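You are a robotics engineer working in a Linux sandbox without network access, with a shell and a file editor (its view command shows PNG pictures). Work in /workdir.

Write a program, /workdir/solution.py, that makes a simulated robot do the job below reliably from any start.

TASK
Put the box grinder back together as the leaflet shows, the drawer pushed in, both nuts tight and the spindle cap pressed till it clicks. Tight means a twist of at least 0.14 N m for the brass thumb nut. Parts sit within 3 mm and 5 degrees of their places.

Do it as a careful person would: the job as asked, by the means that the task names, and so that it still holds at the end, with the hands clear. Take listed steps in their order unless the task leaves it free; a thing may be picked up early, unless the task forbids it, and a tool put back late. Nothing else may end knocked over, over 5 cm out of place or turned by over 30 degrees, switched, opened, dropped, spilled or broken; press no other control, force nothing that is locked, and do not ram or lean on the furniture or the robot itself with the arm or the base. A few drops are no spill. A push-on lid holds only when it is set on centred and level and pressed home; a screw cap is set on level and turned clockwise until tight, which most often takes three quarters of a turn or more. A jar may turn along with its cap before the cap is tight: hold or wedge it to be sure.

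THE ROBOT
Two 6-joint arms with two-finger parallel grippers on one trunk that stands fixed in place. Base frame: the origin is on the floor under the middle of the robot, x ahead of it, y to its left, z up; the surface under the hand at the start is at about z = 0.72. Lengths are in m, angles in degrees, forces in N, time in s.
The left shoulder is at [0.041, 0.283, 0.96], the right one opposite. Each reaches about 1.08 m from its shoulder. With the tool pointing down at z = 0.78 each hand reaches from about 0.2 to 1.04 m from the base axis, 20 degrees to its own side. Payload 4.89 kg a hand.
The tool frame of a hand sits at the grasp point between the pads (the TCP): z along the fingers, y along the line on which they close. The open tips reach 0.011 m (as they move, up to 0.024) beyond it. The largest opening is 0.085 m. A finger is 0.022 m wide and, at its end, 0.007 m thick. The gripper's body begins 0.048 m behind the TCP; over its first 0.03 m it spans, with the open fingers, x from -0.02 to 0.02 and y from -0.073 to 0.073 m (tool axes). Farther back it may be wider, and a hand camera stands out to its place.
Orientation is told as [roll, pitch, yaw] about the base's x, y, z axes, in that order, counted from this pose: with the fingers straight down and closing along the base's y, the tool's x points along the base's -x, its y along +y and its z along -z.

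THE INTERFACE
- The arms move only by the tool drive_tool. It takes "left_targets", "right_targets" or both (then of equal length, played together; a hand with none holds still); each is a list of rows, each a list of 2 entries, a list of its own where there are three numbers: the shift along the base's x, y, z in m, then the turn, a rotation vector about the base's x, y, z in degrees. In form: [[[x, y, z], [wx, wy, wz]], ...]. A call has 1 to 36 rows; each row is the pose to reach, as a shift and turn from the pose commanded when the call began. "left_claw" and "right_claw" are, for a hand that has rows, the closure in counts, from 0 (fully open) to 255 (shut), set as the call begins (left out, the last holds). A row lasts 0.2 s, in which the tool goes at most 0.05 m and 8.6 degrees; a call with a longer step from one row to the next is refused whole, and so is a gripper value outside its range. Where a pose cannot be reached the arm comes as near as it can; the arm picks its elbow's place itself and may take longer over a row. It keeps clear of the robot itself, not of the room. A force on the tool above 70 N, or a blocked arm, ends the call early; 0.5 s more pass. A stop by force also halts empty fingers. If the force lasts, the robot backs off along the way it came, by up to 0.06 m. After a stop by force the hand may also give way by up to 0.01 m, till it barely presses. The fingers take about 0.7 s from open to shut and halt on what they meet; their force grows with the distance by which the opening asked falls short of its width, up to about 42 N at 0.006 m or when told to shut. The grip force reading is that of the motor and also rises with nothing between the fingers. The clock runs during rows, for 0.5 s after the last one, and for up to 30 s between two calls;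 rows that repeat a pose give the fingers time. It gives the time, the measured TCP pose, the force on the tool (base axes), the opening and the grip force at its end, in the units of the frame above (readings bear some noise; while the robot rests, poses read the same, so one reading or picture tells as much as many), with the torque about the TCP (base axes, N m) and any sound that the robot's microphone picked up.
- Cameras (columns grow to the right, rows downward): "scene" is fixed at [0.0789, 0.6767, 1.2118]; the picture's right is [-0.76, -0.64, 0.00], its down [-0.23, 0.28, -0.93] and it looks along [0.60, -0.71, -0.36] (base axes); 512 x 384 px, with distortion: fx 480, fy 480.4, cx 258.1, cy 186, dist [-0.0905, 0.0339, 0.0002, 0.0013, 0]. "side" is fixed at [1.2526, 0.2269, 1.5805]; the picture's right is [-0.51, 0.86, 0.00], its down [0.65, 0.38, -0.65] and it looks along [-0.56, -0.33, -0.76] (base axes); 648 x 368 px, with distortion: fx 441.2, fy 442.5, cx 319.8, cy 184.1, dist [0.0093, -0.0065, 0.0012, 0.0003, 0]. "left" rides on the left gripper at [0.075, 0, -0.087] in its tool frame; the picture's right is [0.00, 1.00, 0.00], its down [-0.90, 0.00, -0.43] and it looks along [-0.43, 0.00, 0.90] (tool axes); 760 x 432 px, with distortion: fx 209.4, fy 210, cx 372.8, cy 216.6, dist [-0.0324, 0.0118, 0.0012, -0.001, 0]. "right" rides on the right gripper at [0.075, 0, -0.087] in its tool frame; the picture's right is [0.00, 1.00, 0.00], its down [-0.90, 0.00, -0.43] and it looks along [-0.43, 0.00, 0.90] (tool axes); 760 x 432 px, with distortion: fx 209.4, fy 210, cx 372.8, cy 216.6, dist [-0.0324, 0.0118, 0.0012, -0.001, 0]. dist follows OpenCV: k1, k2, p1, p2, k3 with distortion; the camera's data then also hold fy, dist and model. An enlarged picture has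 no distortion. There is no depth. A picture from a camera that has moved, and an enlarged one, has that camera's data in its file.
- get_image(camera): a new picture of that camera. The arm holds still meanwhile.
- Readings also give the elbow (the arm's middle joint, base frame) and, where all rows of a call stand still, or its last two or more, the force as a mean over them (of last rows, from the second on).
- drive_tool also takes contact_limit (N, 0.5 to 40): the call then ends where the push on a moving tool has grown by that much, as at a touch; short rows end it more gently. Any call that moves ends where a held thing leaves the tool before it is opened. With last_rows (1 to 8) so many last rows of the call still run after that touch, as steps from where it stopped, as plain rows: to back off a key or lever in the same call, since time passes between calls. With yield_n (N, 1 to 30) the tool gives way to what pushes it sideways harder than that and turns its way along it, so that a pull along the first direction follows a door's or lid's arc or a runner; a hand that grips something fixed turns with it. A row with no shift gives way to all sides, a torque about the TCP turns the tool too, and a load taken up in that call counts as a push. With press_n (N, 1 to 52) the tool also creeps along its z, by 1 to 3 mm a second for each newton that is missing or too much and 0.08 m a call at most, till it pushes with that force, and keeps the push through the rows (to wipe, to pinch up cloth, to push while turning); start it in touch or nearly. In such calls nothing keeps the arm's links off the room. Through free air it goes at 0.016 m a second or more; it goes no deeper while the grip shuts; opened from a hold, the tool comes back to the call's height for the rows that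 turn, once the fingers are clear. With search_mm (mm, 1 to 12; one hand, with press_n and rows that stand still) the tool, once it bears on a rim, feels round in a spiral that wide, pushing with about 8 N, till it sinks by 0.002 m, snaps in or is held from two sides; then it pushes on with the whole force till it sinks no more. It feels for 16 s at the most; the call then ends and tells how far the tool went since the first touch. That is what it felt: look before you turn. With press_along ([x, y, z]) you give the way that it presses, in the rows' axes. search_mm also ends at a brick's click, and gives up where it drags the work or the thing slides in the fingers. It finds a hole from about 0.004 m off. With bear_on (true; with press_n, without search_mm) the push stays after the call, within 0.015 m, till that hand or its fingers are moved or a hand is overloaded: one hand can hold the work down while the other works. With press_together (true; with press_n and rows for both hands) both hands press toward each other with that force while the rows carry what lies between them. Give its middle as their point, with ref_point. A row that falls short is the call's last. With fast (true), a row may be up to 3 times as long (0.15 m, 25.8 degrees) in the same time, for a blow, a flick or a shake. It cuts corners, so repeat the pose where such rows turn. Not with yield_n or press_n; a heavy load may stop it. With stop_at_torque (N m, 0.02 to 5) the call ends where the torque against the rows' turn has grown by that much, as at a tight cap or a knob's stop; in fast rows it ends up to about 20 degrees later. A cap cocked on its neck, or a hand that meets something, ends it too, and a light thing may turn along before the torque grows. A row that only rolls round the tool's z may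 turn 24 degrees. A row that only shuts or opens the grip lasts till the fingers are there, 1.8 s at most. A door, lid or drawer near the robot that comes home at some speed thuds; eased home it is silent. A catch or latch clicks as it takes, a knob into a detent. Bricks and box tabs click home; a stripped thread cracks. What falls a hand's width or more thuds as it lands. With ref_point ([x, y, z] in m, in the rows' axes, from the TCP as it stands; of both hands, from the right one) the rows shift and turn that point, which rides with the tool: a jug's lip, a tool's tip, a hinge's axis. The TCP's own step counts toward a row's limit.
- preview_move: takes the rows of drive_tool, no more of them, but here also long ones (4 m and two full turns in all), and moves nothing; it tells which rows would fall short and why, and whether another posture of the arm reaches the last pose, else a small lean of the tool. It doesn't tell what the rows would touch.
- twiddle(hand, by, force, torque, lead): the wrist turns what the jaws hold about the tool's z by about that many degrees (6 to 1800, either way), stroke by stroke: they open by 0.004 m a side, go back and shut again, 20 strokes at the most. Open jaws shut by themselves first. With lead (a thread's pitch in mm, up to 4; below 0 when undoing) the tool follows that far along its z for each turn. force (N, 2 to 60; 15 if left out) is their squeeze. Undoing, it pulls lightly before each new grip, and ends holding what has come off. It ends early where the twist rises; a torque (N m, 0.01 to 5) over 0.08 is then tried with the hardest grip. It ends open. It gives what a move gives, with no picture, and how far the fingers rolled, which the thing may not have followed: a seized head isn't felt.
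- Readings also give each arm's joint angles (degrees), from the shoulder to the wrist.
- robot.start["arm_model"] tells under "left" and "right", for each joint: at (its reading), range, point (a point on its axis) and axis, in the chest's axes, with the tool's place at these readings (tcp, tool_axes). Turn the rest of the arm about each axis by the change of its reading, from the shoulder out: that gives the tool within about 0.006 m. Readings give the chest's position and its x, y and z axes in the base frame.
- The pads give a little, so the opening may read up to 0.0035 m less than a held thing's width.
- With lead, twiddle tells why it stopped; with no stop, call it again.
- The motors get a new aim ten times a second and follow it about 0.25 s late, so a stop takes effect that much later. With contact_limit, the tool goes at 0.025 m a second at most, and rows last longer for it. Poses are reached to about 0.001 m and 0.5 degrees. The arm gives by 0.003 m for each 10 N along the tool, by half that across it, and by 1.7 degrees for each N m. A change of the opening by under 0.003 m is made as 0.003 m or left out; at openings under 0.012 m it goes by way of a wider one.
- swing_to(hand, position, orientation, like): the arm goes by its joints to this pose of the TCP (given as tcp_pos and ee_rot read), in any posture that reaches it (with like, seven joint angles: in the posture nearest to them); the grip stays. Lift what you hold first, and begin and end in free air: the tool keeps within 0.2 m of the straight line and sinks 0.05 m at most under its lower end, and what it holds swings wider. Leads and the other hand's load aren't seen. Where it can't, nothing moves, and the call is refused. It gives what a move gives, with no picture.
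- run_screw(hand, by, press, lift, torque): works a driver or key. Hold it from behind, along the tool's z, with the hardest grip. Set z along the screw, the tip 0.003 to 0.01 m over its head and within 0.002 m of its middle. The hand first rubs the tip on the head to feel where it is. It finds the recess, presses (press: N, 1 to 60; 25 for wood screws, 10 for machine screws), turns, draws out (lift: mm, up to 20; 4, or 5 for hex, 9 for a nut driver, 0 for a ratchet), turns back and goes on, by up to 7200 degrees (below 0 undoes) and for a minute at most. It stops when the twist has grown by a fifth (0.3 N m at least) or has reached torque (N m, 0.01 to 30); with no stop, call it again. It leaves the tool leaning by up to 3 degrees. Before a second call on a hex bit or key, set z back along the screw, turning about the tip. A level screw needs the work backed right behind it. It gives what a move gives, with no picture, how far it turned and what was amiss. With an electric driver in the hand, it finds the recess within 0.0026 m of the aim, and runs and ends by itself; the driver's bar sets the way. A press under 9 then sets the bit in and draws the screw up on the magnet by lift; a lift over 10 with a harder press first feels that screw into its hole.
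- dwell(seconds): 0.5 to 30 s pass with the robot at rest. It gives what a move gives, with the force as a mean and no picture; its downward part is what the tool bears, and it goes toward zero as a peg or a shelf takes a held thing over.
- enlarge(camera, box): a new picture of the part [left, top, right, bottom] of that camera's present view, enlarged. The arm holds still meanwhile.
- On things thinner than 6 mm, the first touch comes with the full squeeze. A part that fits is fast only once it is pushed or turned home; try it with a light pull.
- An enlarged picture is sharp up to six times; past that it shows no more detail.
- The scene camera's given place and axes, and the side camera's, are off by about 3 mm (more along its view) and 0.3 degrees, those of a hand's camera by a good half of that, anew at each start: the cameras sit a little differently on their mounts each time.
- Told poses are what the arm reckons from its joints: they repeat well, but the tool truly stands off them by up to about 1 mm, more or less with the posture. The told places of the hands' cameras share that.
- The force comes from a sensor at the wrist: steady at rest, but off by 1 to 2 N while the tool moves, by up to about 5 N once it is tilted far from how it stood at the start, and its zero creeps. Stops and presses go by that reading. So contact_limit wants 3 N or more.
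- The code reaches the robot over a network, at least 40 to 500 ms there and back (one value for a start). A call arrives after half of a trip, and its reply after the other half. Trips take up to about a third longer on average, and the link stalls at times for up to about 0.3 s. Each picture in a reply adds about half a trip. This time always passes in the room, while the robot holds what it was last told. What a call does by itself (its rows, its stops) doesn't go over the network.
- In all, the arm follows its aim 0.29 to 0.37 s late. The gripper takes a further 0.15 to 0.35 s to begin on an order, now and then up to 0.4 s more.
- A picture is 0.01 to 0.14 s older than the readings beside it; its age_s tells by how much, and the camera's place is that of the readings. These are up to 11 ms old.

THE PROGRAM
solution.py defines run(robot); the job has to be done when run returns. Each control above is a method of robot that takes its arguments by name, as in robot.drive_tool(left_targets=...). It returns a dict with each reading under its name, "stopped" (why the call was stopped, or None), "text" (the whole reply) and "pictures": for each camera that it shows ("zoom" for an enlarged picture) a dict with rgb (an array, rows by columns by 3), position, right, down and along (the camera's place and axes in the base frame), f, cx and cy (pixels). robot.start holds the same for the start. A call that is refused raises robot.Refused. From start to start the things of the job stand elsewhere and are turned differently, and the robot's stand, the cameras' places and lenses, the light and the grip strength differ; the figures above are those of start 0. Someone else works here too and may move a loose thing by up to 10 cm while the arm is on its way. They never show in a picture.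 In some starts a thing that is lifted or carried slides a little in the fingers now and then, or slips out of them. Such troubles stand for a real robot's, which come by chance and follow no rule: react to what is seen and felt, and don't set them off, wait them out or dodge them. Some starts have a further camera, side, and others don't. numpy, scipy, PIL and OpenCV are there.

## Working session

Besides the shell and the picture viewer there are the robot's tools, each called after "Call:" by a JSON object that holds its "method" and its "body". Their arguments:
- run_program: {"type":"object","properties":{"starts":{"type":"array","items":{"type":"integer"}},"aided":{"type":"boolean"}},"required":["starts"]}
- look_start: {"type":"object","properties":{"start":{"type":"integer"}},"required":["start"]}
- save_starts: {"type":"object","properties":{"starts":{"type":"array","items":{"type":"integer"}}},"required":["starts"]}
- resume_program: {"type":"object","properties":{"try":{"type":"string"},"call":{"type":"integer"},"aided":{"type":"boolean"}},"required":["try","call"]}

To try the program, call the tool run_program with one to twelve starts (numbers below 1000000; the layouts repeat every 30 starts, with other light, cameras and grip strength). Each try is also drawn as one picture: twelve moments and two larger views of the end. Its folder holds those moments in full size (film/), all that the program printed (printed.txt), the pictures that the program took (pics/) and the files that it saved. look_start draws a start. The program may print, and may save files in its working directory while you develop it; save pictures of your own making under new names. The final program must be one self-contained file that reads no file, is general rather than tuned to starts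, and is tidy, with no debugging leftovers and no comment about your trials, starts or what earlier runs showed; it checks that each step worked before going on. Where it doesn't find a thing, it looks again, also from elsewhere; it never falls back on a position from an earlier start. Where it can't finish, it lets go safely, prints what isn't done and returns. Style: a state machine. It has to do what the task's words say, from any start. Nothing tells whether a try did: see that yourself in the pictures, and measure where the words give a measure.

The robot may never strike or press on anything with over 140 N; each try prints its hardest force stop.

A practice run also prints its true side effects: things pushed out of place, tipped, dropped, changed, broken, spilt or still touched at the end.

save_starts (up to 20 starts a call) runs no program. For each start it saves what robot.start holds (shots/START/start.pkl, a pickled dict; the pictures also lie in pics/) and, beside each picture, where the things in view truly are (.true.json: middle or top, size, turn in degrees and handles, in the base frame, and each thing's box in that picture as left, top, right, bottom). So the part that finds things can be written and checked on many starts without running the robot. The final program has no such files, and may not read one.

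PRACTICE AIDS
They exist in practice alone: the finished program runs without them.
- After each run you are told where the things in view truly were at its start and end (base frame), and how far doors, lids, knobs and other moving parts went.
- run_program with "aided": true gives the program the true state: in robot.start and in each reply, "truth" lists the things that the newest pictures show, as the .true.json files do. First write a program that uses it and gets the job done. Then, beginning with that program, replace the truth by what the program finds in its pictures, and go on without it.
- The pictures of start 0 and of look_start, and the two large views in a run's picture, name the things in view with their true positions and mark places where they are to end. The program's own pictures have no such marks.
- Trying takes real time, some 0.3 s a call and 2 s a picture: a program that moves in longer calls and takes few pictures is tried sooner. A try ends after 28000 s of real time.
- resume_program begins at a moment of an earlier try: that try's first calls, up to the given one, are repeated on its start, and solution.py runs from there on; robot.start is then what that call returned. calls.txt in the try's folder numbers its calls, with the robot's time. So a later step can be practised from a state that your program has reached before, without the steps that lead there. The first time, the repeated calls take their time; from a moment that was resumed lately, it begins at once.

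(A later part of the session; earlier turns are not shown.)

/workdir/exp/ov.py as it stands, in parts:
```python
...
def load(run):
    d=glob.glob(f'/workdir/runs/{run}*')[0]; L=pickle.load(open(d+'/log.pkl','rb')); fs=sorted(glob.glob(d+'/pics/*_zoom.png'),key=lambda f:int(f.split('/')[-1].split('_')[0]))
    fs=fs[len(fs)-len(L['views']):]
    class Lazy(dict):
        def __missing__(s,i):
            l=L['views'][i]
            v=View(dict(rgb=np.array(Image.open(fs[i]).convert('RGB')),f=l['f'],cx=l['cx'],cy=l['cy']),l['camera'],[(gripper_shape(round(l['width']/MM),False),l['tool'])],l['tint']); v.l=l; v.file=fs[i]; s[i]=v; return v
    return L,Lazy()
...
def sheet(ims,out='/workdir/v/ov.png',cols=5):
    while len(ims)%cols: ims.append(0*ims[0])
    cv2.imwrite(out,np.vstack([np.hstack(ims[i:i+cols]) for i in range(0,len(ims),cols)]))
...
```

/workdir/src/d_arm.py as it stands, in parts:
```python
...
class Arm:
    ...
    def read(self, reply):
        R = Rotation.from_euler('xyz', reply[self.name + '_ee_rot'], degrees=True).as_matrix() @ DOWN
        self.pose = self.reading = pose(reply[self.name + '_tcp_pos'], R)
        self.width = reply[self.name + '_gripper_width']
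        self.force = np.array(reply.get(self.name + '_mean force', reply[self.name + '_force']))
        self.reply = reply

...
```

```bash
cd /workdir && cat exp/dev.py exp/t_job.py exp/x_dr.py exp/sub.py; ls runs | tail -30; sed -n 20,32p src/b_models.py
```

```text
# ---- development tracing (never part of the final program)
from types import SimpleNamespace as _NS
import resource,pickle,time as _t,traceback
np.set_printoptions(precision=2,suppress=True,linewidth=200)
_LOG=open('log.txt','w'); _VIEWS=[]; _FITS=[]; _CLK=[0.]; _CALLS=[0]; _T0=_t.time()
def LOG(*a): print(f'[{_CLK[0]:.0f}s c{_CALLS[0]} v{len(_VIEWS)}]',*a,file=_LOG,flush=True)
def PS(T): return 'None' if T is None else f'({T[0,3]*1e3:.1f} {T[1,3]*1e3:.1f} {T[2,3]*1e3:.1f} y{heading(T[:3,0]):.1f} t{angle(T[:3,2],Z):.1f})'
def DS(A,B): return f'd{(B-A)[:3,3]*1e3} r{turn_of(B[:3,:3]@A[:3,:3].T)}'
def after(cls,name,pre=None):
    def deco(f):
        old=getattr(cls,name)
        def new(self,*a,**k):
            p=pre(self,*a,**k) if pre else None
            r=old(self,*a,**k); f(self,r,p,*a,**k); return r
        new.__name__=name; setattr(cls,name,new)
    return deco
class Spy:
    def __init__(s,r): s._r=r; s.start=r.start; s.Refused=r.Refused
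    def __getattr__(s,n):
        def f(**k):
            r=getattr(s._r,n)(**k); _CALLS[0]+=1; _CLK[0]=r.get('time_s',_CLK[0])
            if n not in('enlarge','drive_tool') or r['stopped'] or 'sound' in r['text'].lower() or 'press_n' in k:
                LOG('   ',n,{a:b for a,b in k.items() if 'targets' not in a and 'along' not in a},'|',' / '.join(l.split('; the commanded')[0] for l in r['text'].splitlines() if not l.startswith(('left_','right_','chest','time_s')) and 'joints allow' not in l).replace('the force on the tool changed by as much as was asked','touch'))
            tr=r.get('truth') or []
            if isinstance(tr,dict): tr=tr.get('things',[])
            for t in tr:
                c=np.array(t.get('centre',t.get('top',(0,0,0)))); L=_TRUE.setdefault(t['name'],[])
                if not any(np.linalg.norm(c-p)<.0035 for p in L[-3 if 'nut' in t['name'] else -1:]):
                    held=[a.held.kind for a in _ARMS if a.held]
                    if L and _CLK[0]>1 and any(k in t['name'] for k in SEATS) | ('grinder' in t['name']) and not any(h in t['name'] for h in held) and 'box' not in held: LOG('      TRUE',t['name'],(c*1e3).round(),t.get('yaw'),t.get('tilt'))
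                    L.append(c)
            return r
        return f
_TRUE={}; _ARMS=[]
@after(Arm,'picture')
def _(arm,v,p,*a,**k): v.id=len(_VIEWS); _VIEWS.append((_NS(id=v.id,f=v.f,centre=v.centre,camera=v.camera,arm=arm),arm.name,arm.pose.copy(),arm.width))
_KIND={id(s):k for k,s in SHAPES.items()}
def MARK(tag,thing,T,views,world): _FITS.append((tag,thing.kind,T.copy(),[v.id for v in views],[(_KIND[id(s)],P.copy()) for s,P in world.solids([thing])]))
@after(Finder,'search')
def _(F,r,p,thing,views,spot,spread):
    if len(views)<4: LOG('  search',thing.name,f'{r[0]:.2f}',PS(r[1])); MARK(f'search {r[0]:.2f}',thing,r[1],views,F.world)
@after(Finder,'candidates')
def _(F,r,p,thing,*a,**k): LOG('  cand',thing.name,[round(m,2) for m,T in r],PS(r[0][1]) if r else '')
@after(Finder,'surroundings')
def _(F,r,p,views): LOG('  board',PS(F.world.board),'leaflet',PS(F.world['leaflet'].pose),len(F.world.clutter))
_agree=agreement; _AG=[]
def agreement(*a,**k): r=_agree(*a,**k); _AG.append(round(r,2)); return r
@after(Lookout,'refit',lambda L,thing,*a,**k:thing.pose.copy())
def _(L,r,p,thing,views,*a,**k): LOG('  refit',thing.name,r,_AG[-1],DS(p,thing.pose)); MARK(f'refit {_AG[-1]}',thing,thing.pose,views,L.world)
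@after(Lookout,'check_grip',lambda L,arm,**k:arm.held.placing.copy())
def _(L,r,p,arm,**k): LOG('  grip',arm.held.name,_AG[-2:],DS(p,arm.held.placing),f'w{arm.width*1e3:.1f}'); MARK(f'grip {_AG[-2:]}',arm.held,arm.held.pose,[_VIEWS[-1][0]],L.world)
_es=edge_support
def edge_support(shape,*a,**k):
    r=_es(shape,*a,**k)
    if shape is SHAPES['doorway']: LOG('  doorway',len(r),r.mean().round(2) if len(r) else '')
    return r
@after(Lookout,'find_square')
def _(L,r,p):
    s=L.world['spindle']; LOG('  square',_AG[-9:],PS(s.placing)); _FITS.append(('square','square',s.pose.copy(),[v[0].id for v in _VIEWS[-4::2]],[]))
@after(Lookout,'inspect')
def _(L,r,p,thing): LOG('  inspect',thing.name,r,_AG[-8:],PS(thing.placing)); MARK('inspect',thing,thing.pose,[v[0] for v in _VIEWS[-4::2]],L.world)
def DUMP(world):
    pickle.dump(dict(views=[dict(f=v.f,cx=v.centre[0],cy=v.centre[1],camera=v.camera,tint=v.arm.tint,hand=h,tool=T,width=w) for v,h,T,w in _VIEWS],fits=_FITS,
        board=world.board,table=world.table,clutter=world.clutter,poses={n:t.pose for n,t in world.things.items()}),open('log.pkl','wb'))
for _s in State:
    if _s is not State.END:
        def _w(name):
            old=getattr(Job,name)
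            def new(self):
                LOG('##',name,self.thing.name if self.thing else '')
                try: return old(self)
                except Exception as e: LOG('!! ',type(e).__name__,e); raise
            setattr(Job,name,new)
        _w(_s.name.lower())
@after(Planner,'plan_pick')
def _(P,r,p,thing,*a): h=holds_of(thing.kind)[r[1]]; LOG('  pick',r[0].name,r[1],f'c{h.cost:.1f} lean {angle(h.tool[:3,2],-Z):.0f} tilt {angle((r[2]@h.tool)[:3,2],-Z):.0f}',PS(r[2]))
@after(Planner,'plan_place')
def _(P,g,p,arm,*a,**k): LOG('  place','seat' if g.host else 'rest',PS(g.placing),f'c{g.cost:.1f}')
def run(robot):
    job=Job(Spy(robot))
    _ARMS.extend(job.arms)
    try: job.run()
    except Exception: LOG(traceback.format_exc()); raise
    finally: DUMP(job.world); LOG('real',round(_t.time()-_T0),'MB',resource.getrusage(0).ru_maxrss>>10)
def run(robot):
    robot=Spy(robot); n=[a for a in('left','right') if abs(robot.start[a+'_gripper_width']-.0707)<.003][0]
    S=pickle.load(open('/workdir/shots/8/start.pkl','rb')) if 0 else None
    class A(Arm):
        def __init__(s): s.robot,s.name,s.held=robot,n,None; s.read(robot.start); s.aim=s.pose
    arm=A(); T0=arm.pose; way=unit(T0[:3,0]*[1,1,0]); way*=np.sign(way@[-1,0,0]); side=np.cross(Z,way); B=np.stack([way,side,Z],1)
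    def go(a,b,c,n=3,**k):
        T=shifted(T0,B@[a,b,c]*MM); s=arm.aim
        r=arm.follow([shifted(s,(T-s)[:3,3]*(i+1)/n) for i in range(n)]+[T]*2,**k)
        print((a,b,c),'at',B.T@(arm.pose-T0)[:3,3]*1e3,'F',B.T@arm.force,'M',(B.T@arm.reply[n_+'_torque']*1e3).round(),'pitch',(B.T@turn_of(arm.pose[:3,:3]@T0[:3,:3].T)),'stop' if r else '')
    n_=n
    go(0,0,0); go(20,0,-1.4,6); go(45,0,-1.4,10,contact_limit=4)
    for c in (-2,-2.6,-3.2,-3.8,-1.4,-.8,-.2,.4,1,-1.4): go(45,0,c,1)
    for b in (.8,1.4,2,0,-.8,-1.4,-2,0): go(45,b,-1.4,1)
    go(80,0,-1.4,14,yield_n=2)
    go(30,0,-1.4,14,yield_n=2)
    go(80,0,0.5,14,yield_n=1)
def sub(f,a,b,n=1):
    f=f if '/' in f else [x for x in __import__('glob').glob('/workdir/src/'+f+'_*.py')][0]
    s=open(f).read(); assert s.count(a)>=1,(f,a); assert n==0 or s.count(a)==1,('ambiguous',f,a); open(f,'w').write(s.replace(a,b))
014_start31
014_start33
015_start31
015_start33
016_start33
017_start33
018_start31
018_start33
019_start30
019_start32
019_start34
019_start35
019_start37
019_start38
019_start39
019_start40
019_start41
019_start43
019_start49
019_start53
020_start38
021_start30
021_start32
021_start34
021_start35
021_start37
021_start38
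021_start39
021_start49
021_start53
    s.block(WALNUT, -36.3, 36.3, 36, 51.7, BOX_FLOOR, 57, edges=False).line((-51.7, 51.7, BOX_FLOOR), (51.7, 51.7, BOX_FLOOR))
    s.spacing = 2
    for k in (-1, 1):
        s.block(WALNUT, 36.3 * k, 51.7 * k, -51.7, 51.7, BOX_FLOOR, 57, edges=False)
        corners = [(51.7 * k, 51.7), (51.7 * k, -51.7), (36.3 * k, -51.7), (36.3 * k, 0)]
        for a, b in itertools.pairwise(corners):
            s.line((*a, BOX_FLOOR), (*b, BOX_FLOOR))
            s.line((*a, BOX_FLOOR), (*a, 57), (k * np.sign(abs(a[0]) - 44), np.sign(a[1]), 0))
        s.rod(BLACK, 7.9, BOX_TOP, BOSS_TOP, (k * STUD, k * STUD, 0))
        s.lathe(STEEL, [(0, BOSS_TOP), (3, BOSS_TOP), (3, STUD_TOP - 1), (0, STUD_TOP)], (k * STUD, k * STUD, 0), smooth=(2,))
        s.rectangle(-8.8, 8.8, 6.2 * k, 11.8 * k, BOX_TOP)
    s.circle((0, 0, BOX_TOP), 3.15)
    return s.lathe(BLACK, [(20.55, BOX_TOP), (27.85, BOX_TOP), (27.85, BOSS_TOP), (20.55, BOSS_TOP)], gap=15.3).done()
```

```bash
cd /workdir && for s in 30 32 34 35 37 38 39 49 53; do echo "=== $s"; grep -nE "short ring|search_mm|## insert ring|placed ring" runs/021_start$s/log.txt | awk '/placed ring/{print; exit} {print}' | cut -c1-330 | head -14; done
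```

```text
=== 30
62:[195s c97 v40] ## insert ring
66:[200s c101 v42] short ring d[ 0.21 -0.4  10.19] r[ 0.09 -0.23 -0.28] [0.1 0.2 1. ]
67:[204s c102 v42]     drive_tool {'press_n': 8, 'search_mm': 3} | the left tool went since the first touch: [0.0015, -0.0007, -0.0057] / stopped in row 2 (left hand): it sank and bears again, or is held from two sides
68:[204s c102 v42] short ring d[ 1.8  -1.17  3.99] r[-0.03  0.11  0.23] [ 1.22 -0.21  6.02]
70:[205s c103 v42] short ring d[ 1.75 -1.21  3.59] r[-0.09  0.03  0.22] [0.  1.  1.1]
71:[212s c104 v42]     drive_tool {'press_n': 12, 'search_mm': 3} | the left tool went since the first touch: [-0.0029, 0.0018, -0.0036] / stopped in row 2 (left hand): it sank and bears again, or is held from two sides
72:[212s c104 v42] short ring d[-0.81  0.77  0.19] r[-0.13 -0.69  1.53] [-1.55  1.05  7.77]
76:[215s c108 v44] placed ring (-0.1 0.2 67.3 y1.9 t0.3)
=== 32
60:[210s c94 v38] ## insert ring
63:[216s c98 v40] short ring d[ 0.45 -0.19  0.01] r[-0.01  0.06 -0.14] [-0.7  0.4  2.5]
64:[216s c98 v40] short ring d[ 0.45 -0.19  0.01] r[-0.01  0.06 -0.14] [-0.7  0.4  2.5]
68:[220s c102 v42] placed ring (0.3 0.5 67.3 y-0.4 t0.1)
=== 34
76:[245s c117 v50] ## insert ring
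80:[250s c121 v52] short ring d[ 0.23 -0.37  9.75] r[-0.12  0.05 -0.2 ] [-0.2  0.2  1.5]
81:[254s c122 v52]     drive_tool {'press_n': 8, 'search_mm': 3} | the left tool went since the first touch: [0.0011, 0.0003, -0.0101] / stopped in row 2 (left hand): it sank and bears again, or is held from two sides
82:[254s c122 v52] short ring d[ 1.23  0.21 -0.55] r[ 0.18  0.04 -0.1 ] [-0.92  0.18  5.9 ]
86:[258s c126 v54] placed ring (0.8 0.1 67.0 y-0.2 t0.0)
=== 35
61:[196s c95 v38] ## insert ring
65:[200s c99 v40] short ring d[ 0.27 -0.31 10.02] r[ 0.17 -0.1   0.06] [-0.1  0.1  1.1]
66:[211s c100 v40]     drive_tool {'press_n': 8, 'search_mm': 3} | the left tool went since the first touch: [-0.0005, -0.0016, -0.0058] / stopped in row 2 (left hand): it sank and bears again, or is held from two sides
67:[211s c100 v40] short ring d[-0.71 -2.51  4.23] r[-0.8   0.2  -0.64] [-1.49 -0.55  7.  ]
69:[213s c101 v40] short ring d[-0.71 -2.51  4.13] r[-0.8   0.2  -0.64] [0.2 0.2 0.6]
70:[220s c102 v40]     drive_tool {'press_n': 12, 'search_mm': 3} | the left tool went since the first touch: [-0.0023, 0.0021, -0.004] / stopped in row 2 (left hand): it sank and bears again, or is held from two sides
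71:[220s c102 v40] short ring d[-2.83 -0.26 -0.57] r[-0.89  0.4   0.46] [0.18 0.68 7.32]
75:[223s c106 v42] placed ring (0.3 -0.5 67.0 y0.6 t0.6)
=== 37
71:[191s c106 v44] ## insert ring
74:[196s c110 v46] short ring d[0.35 0.24 0.41] r[-0.07  0.02 -0.01] [-0.1 -0.5  1.1]
75:[196s c110 v46] short ring d[0.35 0.24 0.41] r[-0.07  0.02 -0.01] [-0.1 -0.5  1.1]
79:[198s c114 v48] placed ring (-0.5 0.2 67.5 y179.9 t0.1)
=== 38
60:[201s c94 v38] ## insert ring
64:[206s c98 v40] short ring d[-0.01 -0.24 10.36] r[-0.02  0.07  0.16] [ 0.  -0.3  1.3]
65:[215s c99 v40]     drive_tool {'press_n': 8, 'search_mm': 3} | the left tool went since the first touch: [0.0016, -0.003, -0.0006] / stopped in row 2 (left hand): it sank and bears again, or is held from two sides
66:[215s c99 v40] short ring d[ 2.17 -3.17  9.86] r[ 0.24 -0.72  0.36] [0.36 0.36 7.43]
68:[216s c100 v40] short ring d[ 2.54 -2.87  9.86] r[ 0.25 -0.82  0.36] [ 0.4 -0.4  0.4]
69:[224s c101 v40]     drive_tool {'press_n': 12, 'search_mm': 3} | the left tool went since the first touch: [0.0001, 0.0006, -0.0003] / stopped in row 2 (left hand): it sank and bears again, or is held from two sides
72:[224s c101 v40] short ring d[ 2.38 -2.22  9.36] r[ 0.   -0.23  0.06] [ 0.03 -1.05  7.18]
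74:[225s c102 v40] short ring d[ 2.17 -2.06  9.26] r[ 0.1  -0.23  0.06] [ 0.4 -0.8  0.6]
75:[234s c103 v40]     drive_tool {'press_n': 18, 'search_mm': 3} | the left tool went since the first touch: [0.0048, -0.0005, -0.0001] / stopped in row 2 (left hand): it sank and bears again, or is held from two sides
76:[234s c103 v40] short ring d[ 6.59 -2.84  9.26] r[-0.02  0.07  0.36] [-0.35 -0.68  7.9 ]
91:[267s c121 v49] ## insert ring
95:[272s c125 v51] short ring d[ 0.15 -0.01 10.28] r[ 0.03  0.14 -0.06] [ 0.1 -0.2  1. ]
96:[280s c126 v51]     drive_tool {'press_n': 8, 'search_mm': 3} | the left tool went since the first touch: [0.0027, -0.0039, -0.0006] / stopped in row 2 (left hand): it sank and bears again, or is held from two sides
98:[280s c126 v51] short ring d[ 3.67 -3.74  9.89] r[ 0.11 -0.96  1.24] [0.23 0.3  7.29]
=== 39
100:[458s c221 v106] ## insert ring
104:[463s c225 v108] short ring d[ 0.02 -0.13 10.2 ] r[ 0.13 -0.18  0.22] [-1.2 -0.2  1.1]
105:[470s c226 v108]     drive_tool {'press_n': 8, 'search_mm': 3} | the right tool went since the first touch: [0.0, 0.0009, -0.01] / stopped in row 2 (right hand): it sank and bears again, or is held from two sides
106:[470s c226 v108] short ring d[ 0.32  1.   -0.1 ] r[ 0.52 -0.51  0.22] [-1.29  0.56  6.57]
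110:[473s c230 v110] placed ring (0.8 0.2 67.0 y0.1 t0.5)
=== 49
98:[253s c133 v55] ## insert ring
102:[257s c137 v57] short ring d[ 0.16 -0.43 10.18] r[ 0.09 -0.19  0.13] [0.5 0.3 1.7]
103:[263s c138 v57]     drive_tool {'press_n': 8, 'search_mm': 3} | the right tool went since the first touch: [0.0003, 0.0002, -0.0003] / stopped in row 2 (right hand): it sank and bears again, or is held from two sides
104:[263s c138 v57] short ring d[ 0.48 -0.38  9.88] r[-0.32 -0.21  0.04] [ 0.16 -0.15  8.51]
106:[264s c139 v57] short ring d[ 0.54 -0.76  9.88] r[-0.45 -0.15 -0.06] [ 0.3 -0.1  1. ]
107:[272s c140 v57]     drive_tool {'press_n': 12, 'search_mm': 3} | the right tool went since the first touch: [-0.0001, -0.0045, -0.0008] / stopped in row 2 (right hand): it sank and bears again, or is held from two sides
110:[272s c140 v57] short ring d[ 0.67 -4.98  9.08] r[-0.33 -0.85  0.93] [0.88 1.26 8.  ]
112:[274s c141 v57] short ring d[ 0.85 -5.22  9.08] r[-0.23 -0.82  1.03] [0.7 0.5 1.6]
113:[283s c142 v57]     drive_tool {'press_n': 18, 'search_mm': 3} | the right tool went since the first touch: [0.0017, -0.0015, -0.0005] / stopped in row 2 (right hand): it sank and bears again, or is held from two sides
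114:[283s c142 v57] short ring d[ 2.74 -6.42  8.59] r[ 0.41 -1.13  1.73] [-0.31  0.16  8.17]
129:[306s c160 v66] ## insert ring
133:[311s c164 v68] short ring d[ 0.19 -0.45 10.02] r[-0.11 -0.11  0.19] [0.6 0.1 1.1]
134:[318s c165 v68]     drive_tool {'press_n': 8, 'search_mm': 3} | the right tool went since the first touch: [0.0021, 0.0009, -0.0004] / stopped in row 2 (right hand): it sank and bears again, or is held from two sides
135:[318s c165 v68] short ring d[2.03 0.42 9.62] r[-0.16  0.3   0.79] [ 0.09 -1.44  8.27]
=== 53
63:[186s c98 v40] ## insert ring
67:[190s c102 v42] short ring d[ 0.09 -0.29  9.81] r[0.   0.17 0.09] [ 0.2 -0.2  0.4]
68:[198s c103 v42]     drive_tool {'press_n': 8, 'search_mm': 3} | the left tool went since the first touch: [0.0023, -0.0001, -0.0046] / stopped in row 2 (left hand): it sank and bears again, or is held from two sides
69:[198s c103 v42] short ring d[ 3.09 -0.81  4.21] r[-0.52  0.67  0.39] [ 0.22 -1.5   7.2 ]
71:[199s c104 v42] short ring d[ 3.   -0.75  4.21] r[-0.42  0.65  0.39] [ 0.  -0.7  1. ]
72:[205s c105 v42]     drive_tool {'press_n': 12, 'search_mm': 3} | the left tool went since the first touch: [-0.0024, 0.0006, -0.0009] / stopped in row 2 (left hand): it sank and bears again, or is held from two sides
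73:[205s c105 v42] short ring d[ 0.83 -0.29  3.31] r[-0.82  0.11  0.39] [-0.56 -0.45  7.27]
75:[206s c106 v42] short ring d[ 0.99 -0.2   1.41] r[-0.84  0.01  0.39] [-0.6 -0.4 -0.6]
76:[213s c107 v42]     drive_tool {'press_n': 18, 'search_mm': 3} | the left tool went since the first touch: [-0.0047, -0.0012, -0.0007] / stopped in row 2 (left hand): it sank and bears again, or is held from two sides
79:[213s c107 v42] short ring d[-3.94 -1.43 -1.89] r[-0.38 -0.27 -0.21] [-0.28 -0.25  7.27]
91:[252s c135 v57] placed ring (-0.5 0.1 67.5 y2.1 t0.3)
```

```bash
cd /workdir && ls runs/021_start38 && ls runs/021_start38/pics | head -8 && sed -n 92,102p runs/021_start38/calls.txt | cut -c1-250 && cat exp/ov.py && head -c 1500 shots/8/pics/000_left.true.json 2>/dev/null; ls shots | head -40
```

```text
calls.txt
film
film.png
log.pkl
log.txt
pics
printed.txt
solution.py
000_left.json
000_left.png
000_right.json
000_right.png
000_scene.json
000_scene.png
000_side.json
000_side.png
92 198.2 s drive_tool
93 198.5 s enlarge
94 201.3 s drive_tool
95 201.7 s enlarge
96 202.2 s enlarge
97 204.3 s drive_tool
98 206.4 s drive_tool
99 214.8 s drive_tool
100 216.4 s drive_tool
101 223.6 s drive_tool
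102 225.1 s drive_tool
# offline viewer: python3 exp/ov.py RUN [tag-substring] [kind] -> v/ov.png
import sys,glob,pickle
exec(''.join(open(f).read() for f in sorted(glob.glob('/workdir/src/[a-z]_*.py'))))
from PIL import Image
np.set_printoptions(precision=2,suppress=True,linewidth=170)
def load(run):
    d=glob.glob(f'/workdir/runs/{run}*')[0]; L=pickle.load(open(d+'/log.pkl','rb')); fs=sorted(glob.glob(d+'/pics/*_zoom.png'),key=lambda f:int(f.split('/')[-1].split('_')[0]))
    fs=fs[len(fs)-len(L['views']):]
    class Lazy(dict):
        def __missing__(s,i):
            l=L['views'][i]
            v=View(dict(rgb=np.array(Image.open(fs[i]).convert('RGB')),f=l['f'],cx=l['cx'],cy=l['cy']),l['camera'],[(gripper_shape(round(l['width']/MM),False),l['tool'])],l['tint']); v.l=l; v.file=fs[i]; s[i]=v; return v
    return L,Lazy()
def world_of(L):
    W=World(); W.board,W.table,W.clutter=L['board'],L['table'],L['clutter']
    for n,T in L['poses'].items(): W[n].pose=T
    return W
def crop(v,items,size=300,others=(),pad=1.25,dots=True):
    sh,P=items[0]; c=apply(P,sh.middle); u=v.project(c); r=sh.radius*pad/v.pixel(c); k=size/2/r
    M=np.array([[k,0,size/2-k*u[0]],[0,k,size/2-k*u[1]]]); im=cv2.warpAffine(v.rgb[...,::-1],M,(size,size))
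    for sh,P in items if dots else ():
        for u in v.edge_points(sh,P,others,most=2000)[1]: cv2.circle(im,tuple(np.round((M@[*u,1])*8).astype(int)),5,(255,255,0),-1,cv2.LINE_AA,3)
    return im
def sheet(ims,out='/workdir/v/ov.png',cols=5):
    while len(ims)%cols: ims.append(0*ims[0])
    cv2.imwrite(out,np.vstack([np.hstack(ims[i:i+cols]) for i in range(0,len(ims),cols)]))
if __name__=='__main__':
    L,V=load(sys.argv[1]); tag=sys.argv[2] if len(sys.argv)>2 else ''; kinds=sys.argv[3].split(',') if len(sys.argv)>3 and sys.argv[3] else None
    size=int(sys.argv[4]) if len(sys.argv)>4 else 260; ims=[]
    for t,kind,T,ids,others in L['fits']:
        if tag in t and (not kinds or kind in kinds):
            for i in ids:
                im=crop(V[i],[(SHAPES[kind],T)],size,[(SHAPES[k],P) for k,P in others]); cv2.putText(im,f'{i} {t}',(3,12),0,.42,(0,0,255),1); ims.append(im)
    print(len(ims)); sheet(ims[-30:],cols=min(len(ims),max(1,1500//size)))
{"time_s": 0.0, "things": [{"name": "grinder box", "centre": [0.855, -0.14, 0.775], "size": [0.124, 0.124, 0.093], "yaw": 109.0, "tilt": 0, "foot_top_z": [0.729, 0.822], "box": [188, 250, 263, 311]}, {"name": "grounds drawer", "centre": [0.712, -0.302, 0.751], "size": [0.084, 0.113, 0.045], "yaw": 53.0, "tilt": 7, "foot_top_z": [0.719, 0.782], "box": [113, 198, 183, 257]}, {"name": "burr ring", "centre": [0.836, -0.009, 0.739], "size": [0.052, 0.04, 0.02], "yaw": -23.0, "tilt": 0, "foot_top_z": [0.729, 0.749]}, {"name": "burr spindle", "centre": [1.044, -0.228, 0.764], "size": [0.024, 0.024, 0.087], "yaw": 136.0, "tilt": 0, "foot_top_z": [0.72, 0.807]}, {"name": "grinder hopper", "centre": [0.925, 0.125, 0.751], "size": [0.158, 0.076, 0.044], "yaw": 0.0, "tilt": 0, "foot_top_z": [0.729, 0.773], "box": [333, 272, 362, 318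]}, {"name": "grinder crank", "centre": [0.842, -0.476, 0.735], "size": [0.092, 0.022, 0.031], "yaw": -164.0, "tilt": 0, "foot_top_z": [0.72, 0.751], "box": [86, 255, 133, 286]}, {"name": "brass thumb nut", "centre": [0.869, -0.417, 0.736], "size": [0.022, 0.022, 0.014], "yaw": -107.0, "tilt": 0, "foot_top_z": [0.729, 0.743], "box": [132, 276, 145, 285]}, {"name": "brass thumb nut", "centre": [0.814, -0.412, 0.736], "size": [0.022, 0.022, 0.014], "yaw": 64.0, "tilt": 0, "foot_top_z": [0.729, 0.743], "box": [122, 259, 136, 268]}, {"name": "spindle cap", "centre": [0.917, -0.351, 0.737], "size": [0.018, 0.018, 0.016], "yaw": -54.0, "tilt": 0, "foot_top_z": [0.720
1
10
11
12
13
14
15
16
17
18
19
2
20
21
22
23
24
25
26
27
28
29
3
30
31
32
33
34
35
36
37
38
39
4
5
6
7
8
9
```

```bash
cd /workdir && cat src/c_vision.py
```

```text
# ---------------------------------------------------------------- pictures

class View:
    """A picture, with the place of its camera and the solids that may stand in its way."""

    def __init__(self, data, camera, solids, tint):
        self.rgb, self.f, self.centre = data['rgb'], data['f'], np.array([data['cx'], data['cy']])
        self.camera, self.solids, self.tint = camera, solids, tint
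        self.size = np.array(self.rgb.shape[1::-1])

    def log(self):
        return cv2.GaussianBlur(np.log(self.rgb.astype(np.float32) + 12), (0, 0), .8)

    @property
    def eye(self):
        return self.camera[:3, 3]

    def project(self, points):
        q = (points - self.eye) @ self.camera[:3, :3]
        return q[..., :2] / np.maximum(q[..., 2:], 1e-3) * self.f + self.centre

    def on_plane(self, uv, height):
        way = np.concatenate([(uv - self.centre) / self.f, np.ones_like(uv[..., :1])], -1) @ self.camera[:3, :3].T
        return self.eye + way * (height - self.eye[2]) / np.minimum(way[..., 2:], -1e-3)

    def pixel(self, point):
        """The size of a pixel at a point."""
        return abs((point - self.eye) @ self.camera[:3, 2]) / self.f

    def within(self, uv, margin=3):
        return ((uv > margin) & (uv < self.size - 1 - margin)).all(-1)

    def sees(self, points, others=()):
        seen = self.within(self.project(points))
        for shape, T in (*self.solids, *others):
            seen[seen] = ~shape.hides(apply(inv(T), points[seen]), apply(inv(T), self.eye))
        return seen

    def edge_points(self, shape, T, others=(), most=500):
        """The points of a shape's edges that show here, their pixels, and the edges' normals in the picture."""
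        points, tangents = shape.edges(apply(inv(T), self.eye), most)
        points, tangents = apply(T, points), tangents @ T[:3, :3].T
        seen = self.sees(points, others)
        points, tangents = points[seen], tangents[seen]
        uv = self.project(points)
        return points, uv, unit(self.project(points + 1e-4 * tangents) - uv)[:, ::-1] * [1, -1]

    def find_edges(self, uv, normals, reach):
        """How far along its normal the likeliest edge lies from each pixel, and how clear it is (0 to 1)."""
        steps = np.arange(-reach - 1.5, reach + 1.6, .5)
        across = uv[:, None] + steps[:, None] * normals[:, None]
        profile = sum(sample(self.log, across + k * normals[:, None, ::-1] * [1, -1]) for k in (-2, 0, 2)) / 3
        slope = np.linalg.norm(profile[:, 2:] - profile[:, :-2], axis=2)
        peak = (slope[:, 1:-1] >= slope[:, 2:]) & (slope[:, 1:-1] > slope[:, :-2])
        merit = peak * np.minimum(slope[:, 1:-1], .25) * np.exp(-2 * (steps[2:-2] / reach) ** 2)
        i, j = np.arange(len(uv)), merit.argmax(1)
        a, b, c = slope[i, j], slope[i, j + 1], slope[i, j + 2]
        offset = steps[j + 2] + .25 * (a - c) / np.minimum(a - 2 * b + c, -1e-6)
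        return np.clip(offset, -reach, reach), np.clip((b - .02) / .08, 0, 1) * peak[i, j]

    def uncovered(self, others):
        """1 where the picture shows neither the gripper nor these solids."""
        mask = np.ones(self.size[::-1], np.float32)
        pieces = [(np.array(list(itertools.product(*block.T))), T) for shape, T in self.solids for block in shape.blocks]
        for corners, T in pieces + [(shape.hull, T) for shape, T in others]:
            corners = apply(T, corners)
            corners = corners[(corners - self.eye) @ self.camera[:3, 2] > .005]
            if len(corners):
                cv2.fillConvexPoly(mask, cv2.convexHull(self.project(corners).astype(np.int32)), 0)
        return cv2.erode(mask, np.ones((7, 7)))

    def likeness(self, logs):
        """How much each of these pixel values looks like each material (0 to 1)."""
        colour = (chroma(logs) - self.tint)[..., None, :]
        return np.exp(-.5 * (((colour - COLOURS[:, :3]) / COLOURS[:, 3:]) ** 2).sum(-1))

    def looks_pale(self, logs):
        return (self.likeness(logs)[..., WHITE] > .15) | (logs[..., 2] > self.tint[2] - self.tint[1] + .4)


def chroma(logs):
    return np.stack([logs[..., 0] - logs[..., 1], logs[..., 1] - logs[..., 2], logs[..., 1]], -1)


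def tint_of(views):
    """The colour that the work board has in these pictures, judged by the wooden table."""
    colour = np.vstack([chroma(view.log[::5, ::5]).reshape(-1, 3) for view in views])
    wood = np.array([.24, .38, 0])
    for spread in (.15, .08, .05):
        wood = np.median(colour[np.linalg.norm(colour[:, :2] - wood[:2], axis=1) < spread], 0)
    return (wood - [.19, .30, .28]).astype(np.float32)


def edge_maps(logs):
    """For eight directions of an edge's normal, how clearly such an edge shows at or next to each pixel."""
    gx, gy = (cv2.Sobel(logs, cv2.CV_32F, *d, scale=.25) for d in ((1, 0), (0, 1)))
    slopes = [np.linalg.norm(gx * np.cos(a) + gy * np.sin(a), axis=2) for a in np.arange(8, dtype=np.float32) * np.pi / 8]
    maps = [np.clip((slopes[k] - slopes[k - 4] - .02) / .15, 0, 1) * (slopes[k] > 2 * slopes[k - 4]) for k in range(8)]
    return np.stack([.5 * cv2.GaussianBlur(cv2.dilate(m, np.ones((3, 3))), (0, 0), 1) + .5 * cv2.blur(m, (2, 2)) for m in maps], -1)


def edge_bins(normals):
    return np.round(np.arctan2(normals[:, 1], normals[:, 0]) * 8 / np.pi).astype(int) % 8


def sample(image, uv):
    uv = uv.astype(np.float32)
    return cv2.remap(image, uv[..., 0], uv[..., 1], cv2.INTER_LINEAR, borderMode=cv2.BORDER_REPLICATE)


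def fit(shape, T, views, doubt, reach, others=(), axes=np.eye(3), wobble=.3):
    """Move a shape till its edges lie on those in the pictures.
    doubt: how far off T may be, along and about the axes (mm, degrees); reach: the same for its edges (mm);
    wobble: how far each camera may stand off its told place (mm)."""
    total = np.zeros(6 + 3 * len(views))
    firmness = np.array([*doubt] + [wobble] * 3 * len(views), float) ** -2
    for k in range(6):
        rows, gaps, clear, scales = [], [], [], []
        pivot = apply(T, shape.middle)
        for i, view in enumerate(views):
            shift = total[6 + 3 * i:9 + 3 * i] * MM
            points, uv, normals = view.edge_points(shape, shifted(T, shift), others)
            if len(points) < 6:
                continue
            pixels = max(3, min(40, reach * MM / view.pixel(pivot)) * .62 ** k)
            gap, weight = view.find_edges(uv, normals, pixels)
            slope = np.stack([((view.project(points + 1e-2 * MM * e) - uv) * normals).sum(1) / 1e-2 for e in (X, Y, Z)], 1)
            row = np.zeros((len(points), len(total)))
            row[:, :3] = slope @ axes
            row[:, 3:6] = np.radians(np.cross((points - pivot - shift) / MM, slope)) @ axes
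            row[:, 6 + 3 * i:9 + 3 * i] = slope
            rows.append(row)
            gaps.append(gap)
            clear.append(weight)
            scales.append(np.full(len(gap), pixels / 3.5))
        if not rows:
            break
        J, gap, clear, scale = np.vstack(rows), np.hstack(gaps), np.hstack(clear), np.hstack(scales)
        step = np.zeros(len(total))
        for _ in range(6):
            weight = clear / (1 + ((gap - J @ step) / scale) ** 2) / (6 * scale ** 2)
            step = np.linalg.solve(J.T @ (J * weight[:, None]) + np.diag(firmness), J.T @ (weight * gap) - firmness * total)
        total += step
        T = shifted(turned(T, turn(axes @ step[3:6]), pivot), axes @ step[:3] * MM)
    return T


def edge_support(shape, T, view, others=()):
    """For each point of a shape's edges that the picture should show, how clearly it does (0 to 1)."""
    _, uv, normals = view.edge_points(shape, T, others)
    if len(uv) < 6:
        return np.zeros(0)
    slack = max(1.2, np.clip(shape.radius / 60, .3 * MM, .8 * MM) / view.pixel(apply(T, shape.middle)))
    gap, clear = view.find_edges(uv, normals, 2.5 * slack)
    return np.sqrt(clear) * np.exp(-.5 * (gap / slack) ** 2)


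def agreement(shape, T, views, others=()):
    """The share of a shape's edges that show in the pictures."""
    support = np.hstack([[]] + [edge_support(shape, T, view, others) for view in views])
    return float(support.mean()) if len(support) > 25 else 0.0


def true_mount(view, tool, width):
    """Where a hand's camera sits in the tool frame, judged by the finger pads in its picture."""
    shape = pads_shape(width)
    points, _, normals = view.edge_points(shape, tool)
    shifts = np.mgrid[-12:13, -12:13, -12:13:2].reshape(3, -1).T * MM / 2
    u, v = np.clip(view.project(points + shifts[:, None]) + .5, 0, view.size - 1).astype(int).transpose(2, 0, 1)
    score = edge_maps(cv2.GaussianBlur(view.log, (0, 0), 1))[v, u, edge_bins(normals)].mean(1)
    seen = fit(shape, shifted(tool, shifts[score.argmax()]), [view], (2, 2, 2, .12, .12, .12), 1.2, wobble=.001)
    return inv(seen) @ view.camera
```

```bash
cd /workdir && cat > v/t1.py <<'E'
exec(open('/workdir/exp/ov.py').read().split("if __name__")[0])
L,V=load('021_start38')
for t,kind,T,ids,others in L['fits'][:40]: print(t,kind,ids)
ims=[cv2.resize(V[i].rgb[...,::-1],None,fx=1,fy=1) for i in (37,38,39,40)]
sheet(ims,cols=2)
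E
python3 v/t1.py | tail -22
```

```text
refit 0.88 box [38]
grip [0.82, 0.82] ring [39]
grip [0.79, 0.81] ring [40]
refit 0.47 box [41]
refit 0.49 box [42]
search 0.99 box [43, 44]
grip [0.75, 0.75] ring [47]
refit 0.95 box [48]
refit 0.87 box [49]
grip [0.79, 0.79] ring [50]
grip [0.77, 0.77] ring [51]
grip [0.7, 0.67] ring [52]
search 1.21 ring [53, 54]
refit 0.99 ring [55]
grip [0.89, 0.88] ring [56]
refit 0.44 box [57]
refit 0.5 box [58]
refit 0.46 box [59]
grip [0.81, 0.94] ring [60]
refit 0.87 box [61]
refit 0.42 ring [62]
refit 0.83 box [64]
```

View /workdir/v/ov.png

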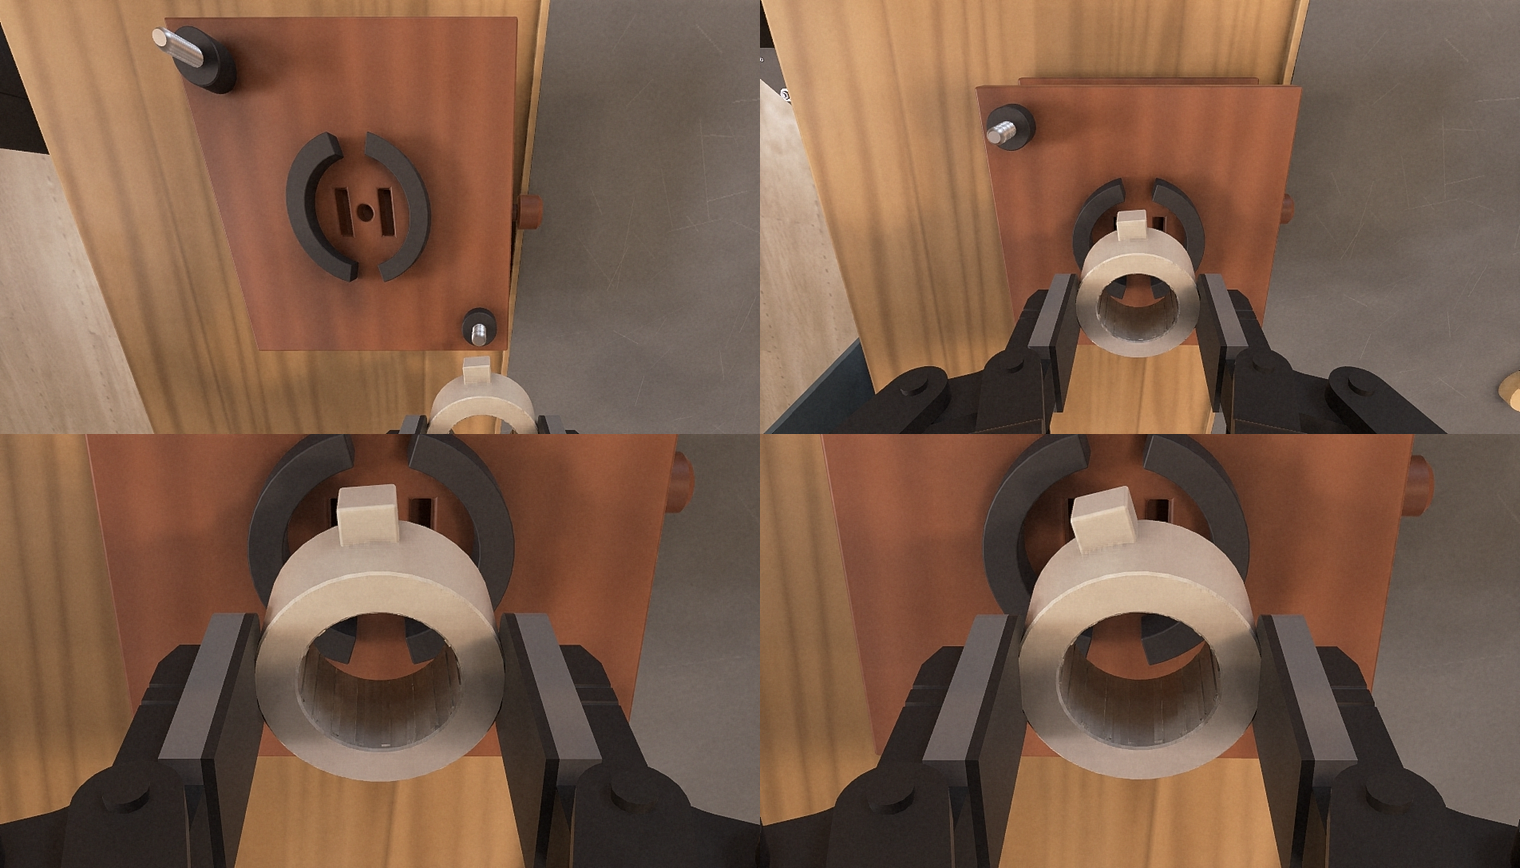

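```bash
cd /workdir && cat > v/t1.py <<'E'
exec(open('/workdir/exp/ov.py').read().split("if __name__")[0])
ims=[]
for run,i in (('021_start32',41),('021_start37',47),('021_start34',53),('021_start30',43)):
    L,V=load(run); ims.append(cv2.resize(V[i].rgb[:,130:630,::-1],None,fx=1.5,fy=1.5,interpolation=cv2.INTER_CUBIC))
sheet(ims,cols=2)
E
python3 v/t1.py | tail -22
```

```text
(no output)
```

View /workdir/v/ov.png

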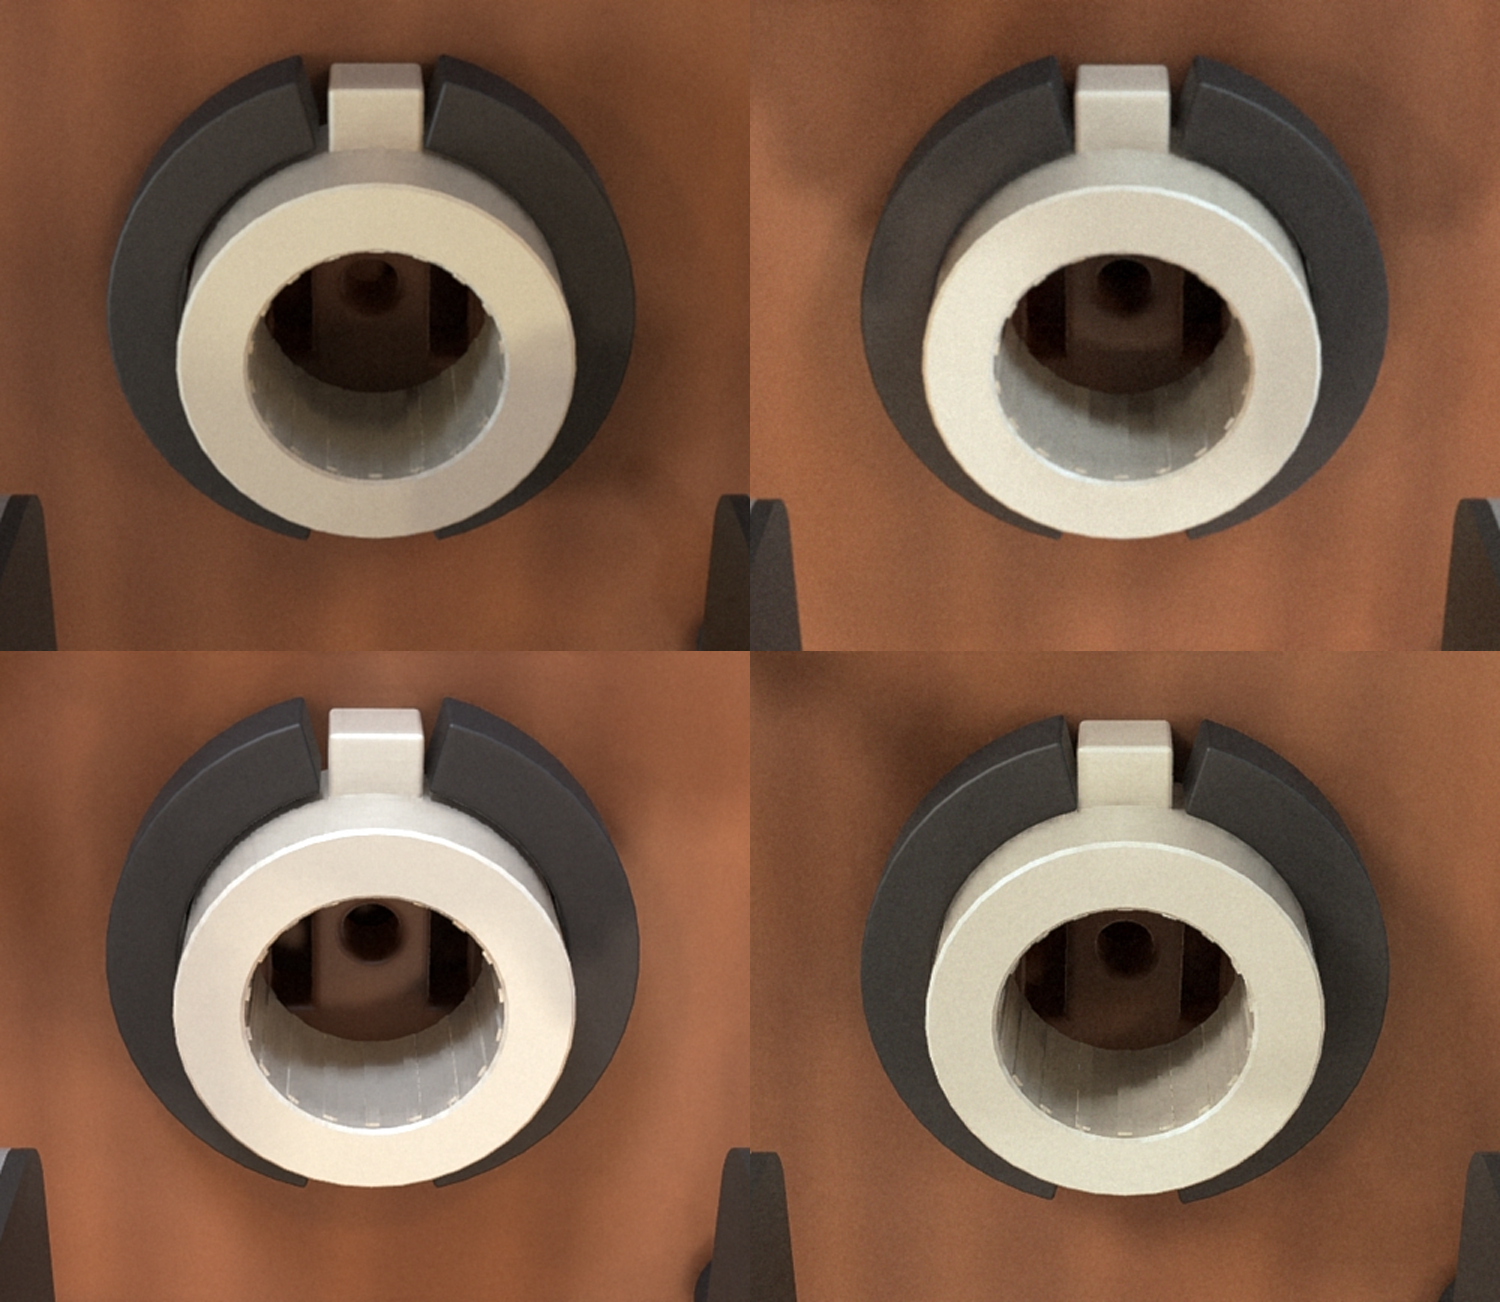

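```bash
cd /workdir && for p in spindle hopper "first nut" "second nut" crank cap; do echo "=========== $p"; for s in 30 32 34 35 37 38 39 49 53; do awk -v p="$p" -v s=$s '
/## insert/{on=index($0,"insert " p)>0; if(on){printf "\n%s:",s; last=""}} /##/&&!/## insert/{on=0}
on&&/short /{match($0,/d\[[^]]*\]/); d=substr($0,RSTART+2,RLENGTH-3); gsub(/ +/," ",d); if(d!=last) printf " [%s]",d; last=d}
on&&/search_mm/{printf " S"}
on&&/!! /{printf " !!%s",substr($0,index($0,"Trouble")+8,30)}' runs/021_start$s/log.txt; done; echo; done | cut -c1-260
```

```text
=========== spindle

30: [0.37 0.47 0.21]
32: [ 0.31 -0.01 0.21]
34: [ 0.34 -0.04 -0.22]
35: [-0.24 -0.35 0.08]
37: !!the spindle has slid in the fi
37: [-0.17 -0.15 1.08]
38: [0.79 0.1 0.97]
39: [ 0.41 -0.51 -0.31]
49: [0.31 0.22 0.35] !!the right arm does not reach t
53: [ 0.46 -0.05 0.25]
=========== hopper

30: [ 0.41 -0.31 -0.1 ]
32: [0.02 0.08 9.85] S [-0.58 -0.02 -0.15]
34: [ 0.55 -0.2 10.06] S [ 0.26 -0.09 -0.14]
35: [ 0.29 -0.34 0.24]
37: [0.56 0.03 0.21]
38: !!the hopper has slid in the fin
38: [ 0.12 -0.24 0.46]
39: !!the hopper has slid in the fin
39: [ 0.96 -0.12 10.19] S [-0.47 -0.18 0.19]
49: [ 0.29 -0.25 0.75]
53: [ 0.11 -0.15 0.12]
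=========== first nut

30: [ 0.26 -0.11 6.94]
32: [-0.34 0.13 6.89]
34: [0.1 0.26 7.16]
35: [-0.14 -0.06 5.92]
37: [0.05 0.26 6.78]
38: [-0.39 -0.08 7.44]
39: [-0.42 -0. 7.23]
49: [ 0.05 -0.15 7.05]
53: [ 0.43 -0.31 10.26] S [ 1.62 -0.11 5.06]
=========== second nut

30: [0.02 0.38 6.64]
32: [-0.02 -0.31 6.45]
34: [0.02 0.03 6.5 ]
35: [0.02 0.14 6.77]
37: [-0.03 0.12 7.19]
38: !!the second nut has slid in the
38: [-0.38 0.2 6.28]
39: [0.05 0.3 7.07]
49: [0.12 0.4 7.52] S [0.27 0.64 7.33]
53: !!the second nut has slid in the
53: [-0.04 -0.05 6.7 ]
=========== crank

30: [ 0.51 -0.48 -0.33]
32: [ 0.45 0.03 14.39] S [ 0.32 0.09 -0.51]
34: [ 0.24 -0.29 8. ] S [-0.12 -0.33 0.41]
35: [ 0.36 -0.59 23.64] S [-1.48 0.6 -0.46]
37: [ 0.27 0.05 -0.33]
38: [ 0.16 -0.21 -0.03]
39: [-0.23 -0.02 -0.31]
49: [ 0.1 0.3 14.97] S [-1.04 -0.88 15.26] [-0.76 -0.92 15.06] S [-1.86 0.47 14.97] [-1.8 0.69 14.97] S [-0.49 0.39 14.17] !!the crank does not go in
49: [ 0.46 -0.13 22.87] S [ 0.03 -3.71 15.54] [-0.37 -2.61 15.04] S [ 0.38 -2.2 14.74] [-0.44 -1.18 14.14] S [-0.37 -0.06 13.85] !!the crank does not go in
49: [ 0.41 0.09 22.92] S [-0.12 -0.19 14.63] [-0.16 -0.17 14.53] S [-0.72 -1.5 14.51] [-0.62 -1.4 14.41] S [-1.44 0.21 13.84] !!the crank does not go in
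49: [ 0.34 0.05 -0.52] !!the right arm does not reach t
49: [ 0.31 0.43 -0.68] !!the right arm does not reach t
49: [ 0.5 0.68 13.6 ] S [ 0.53 0.27 -0.7 ] !!the right arm does not reach t
49: [ 0.19 0.1 -0.39] !!the right arm does not reach t
49: [ 0.65 0.31 -0.43] !!the right arm does not reach t
49: [ 0.59 0.36 -0.57] !!the right arm does not reach t
49: [ 0.21 -0.35 -0.62] !!the right arm does not reach t
49: [ 0.59 -0.15 -0.6 ] !!the right arm does not reach t
53: [-0.32 0.02 14.46] S [-1.09 -1.12 0.26]
=========== cap

30: [0.03 0.15 2.59]
32: [0.31 0.01 2.76]
34: [-0.01 0.52 10.67] S [-0.83 -0.69 3.07]
35: [-0.32 0.23 9.09] S [-1.24 -2.01 3.49]
37: [ 0.09 0.5 10.03] S [ 0.98 -1.29 2.33]
38: [ 0.25 0.02 10.31] S [1.24 0.15 2.81]
39: [-0.35 0.27 2.47]
53: [-0.28 -0.03 2.58]
```

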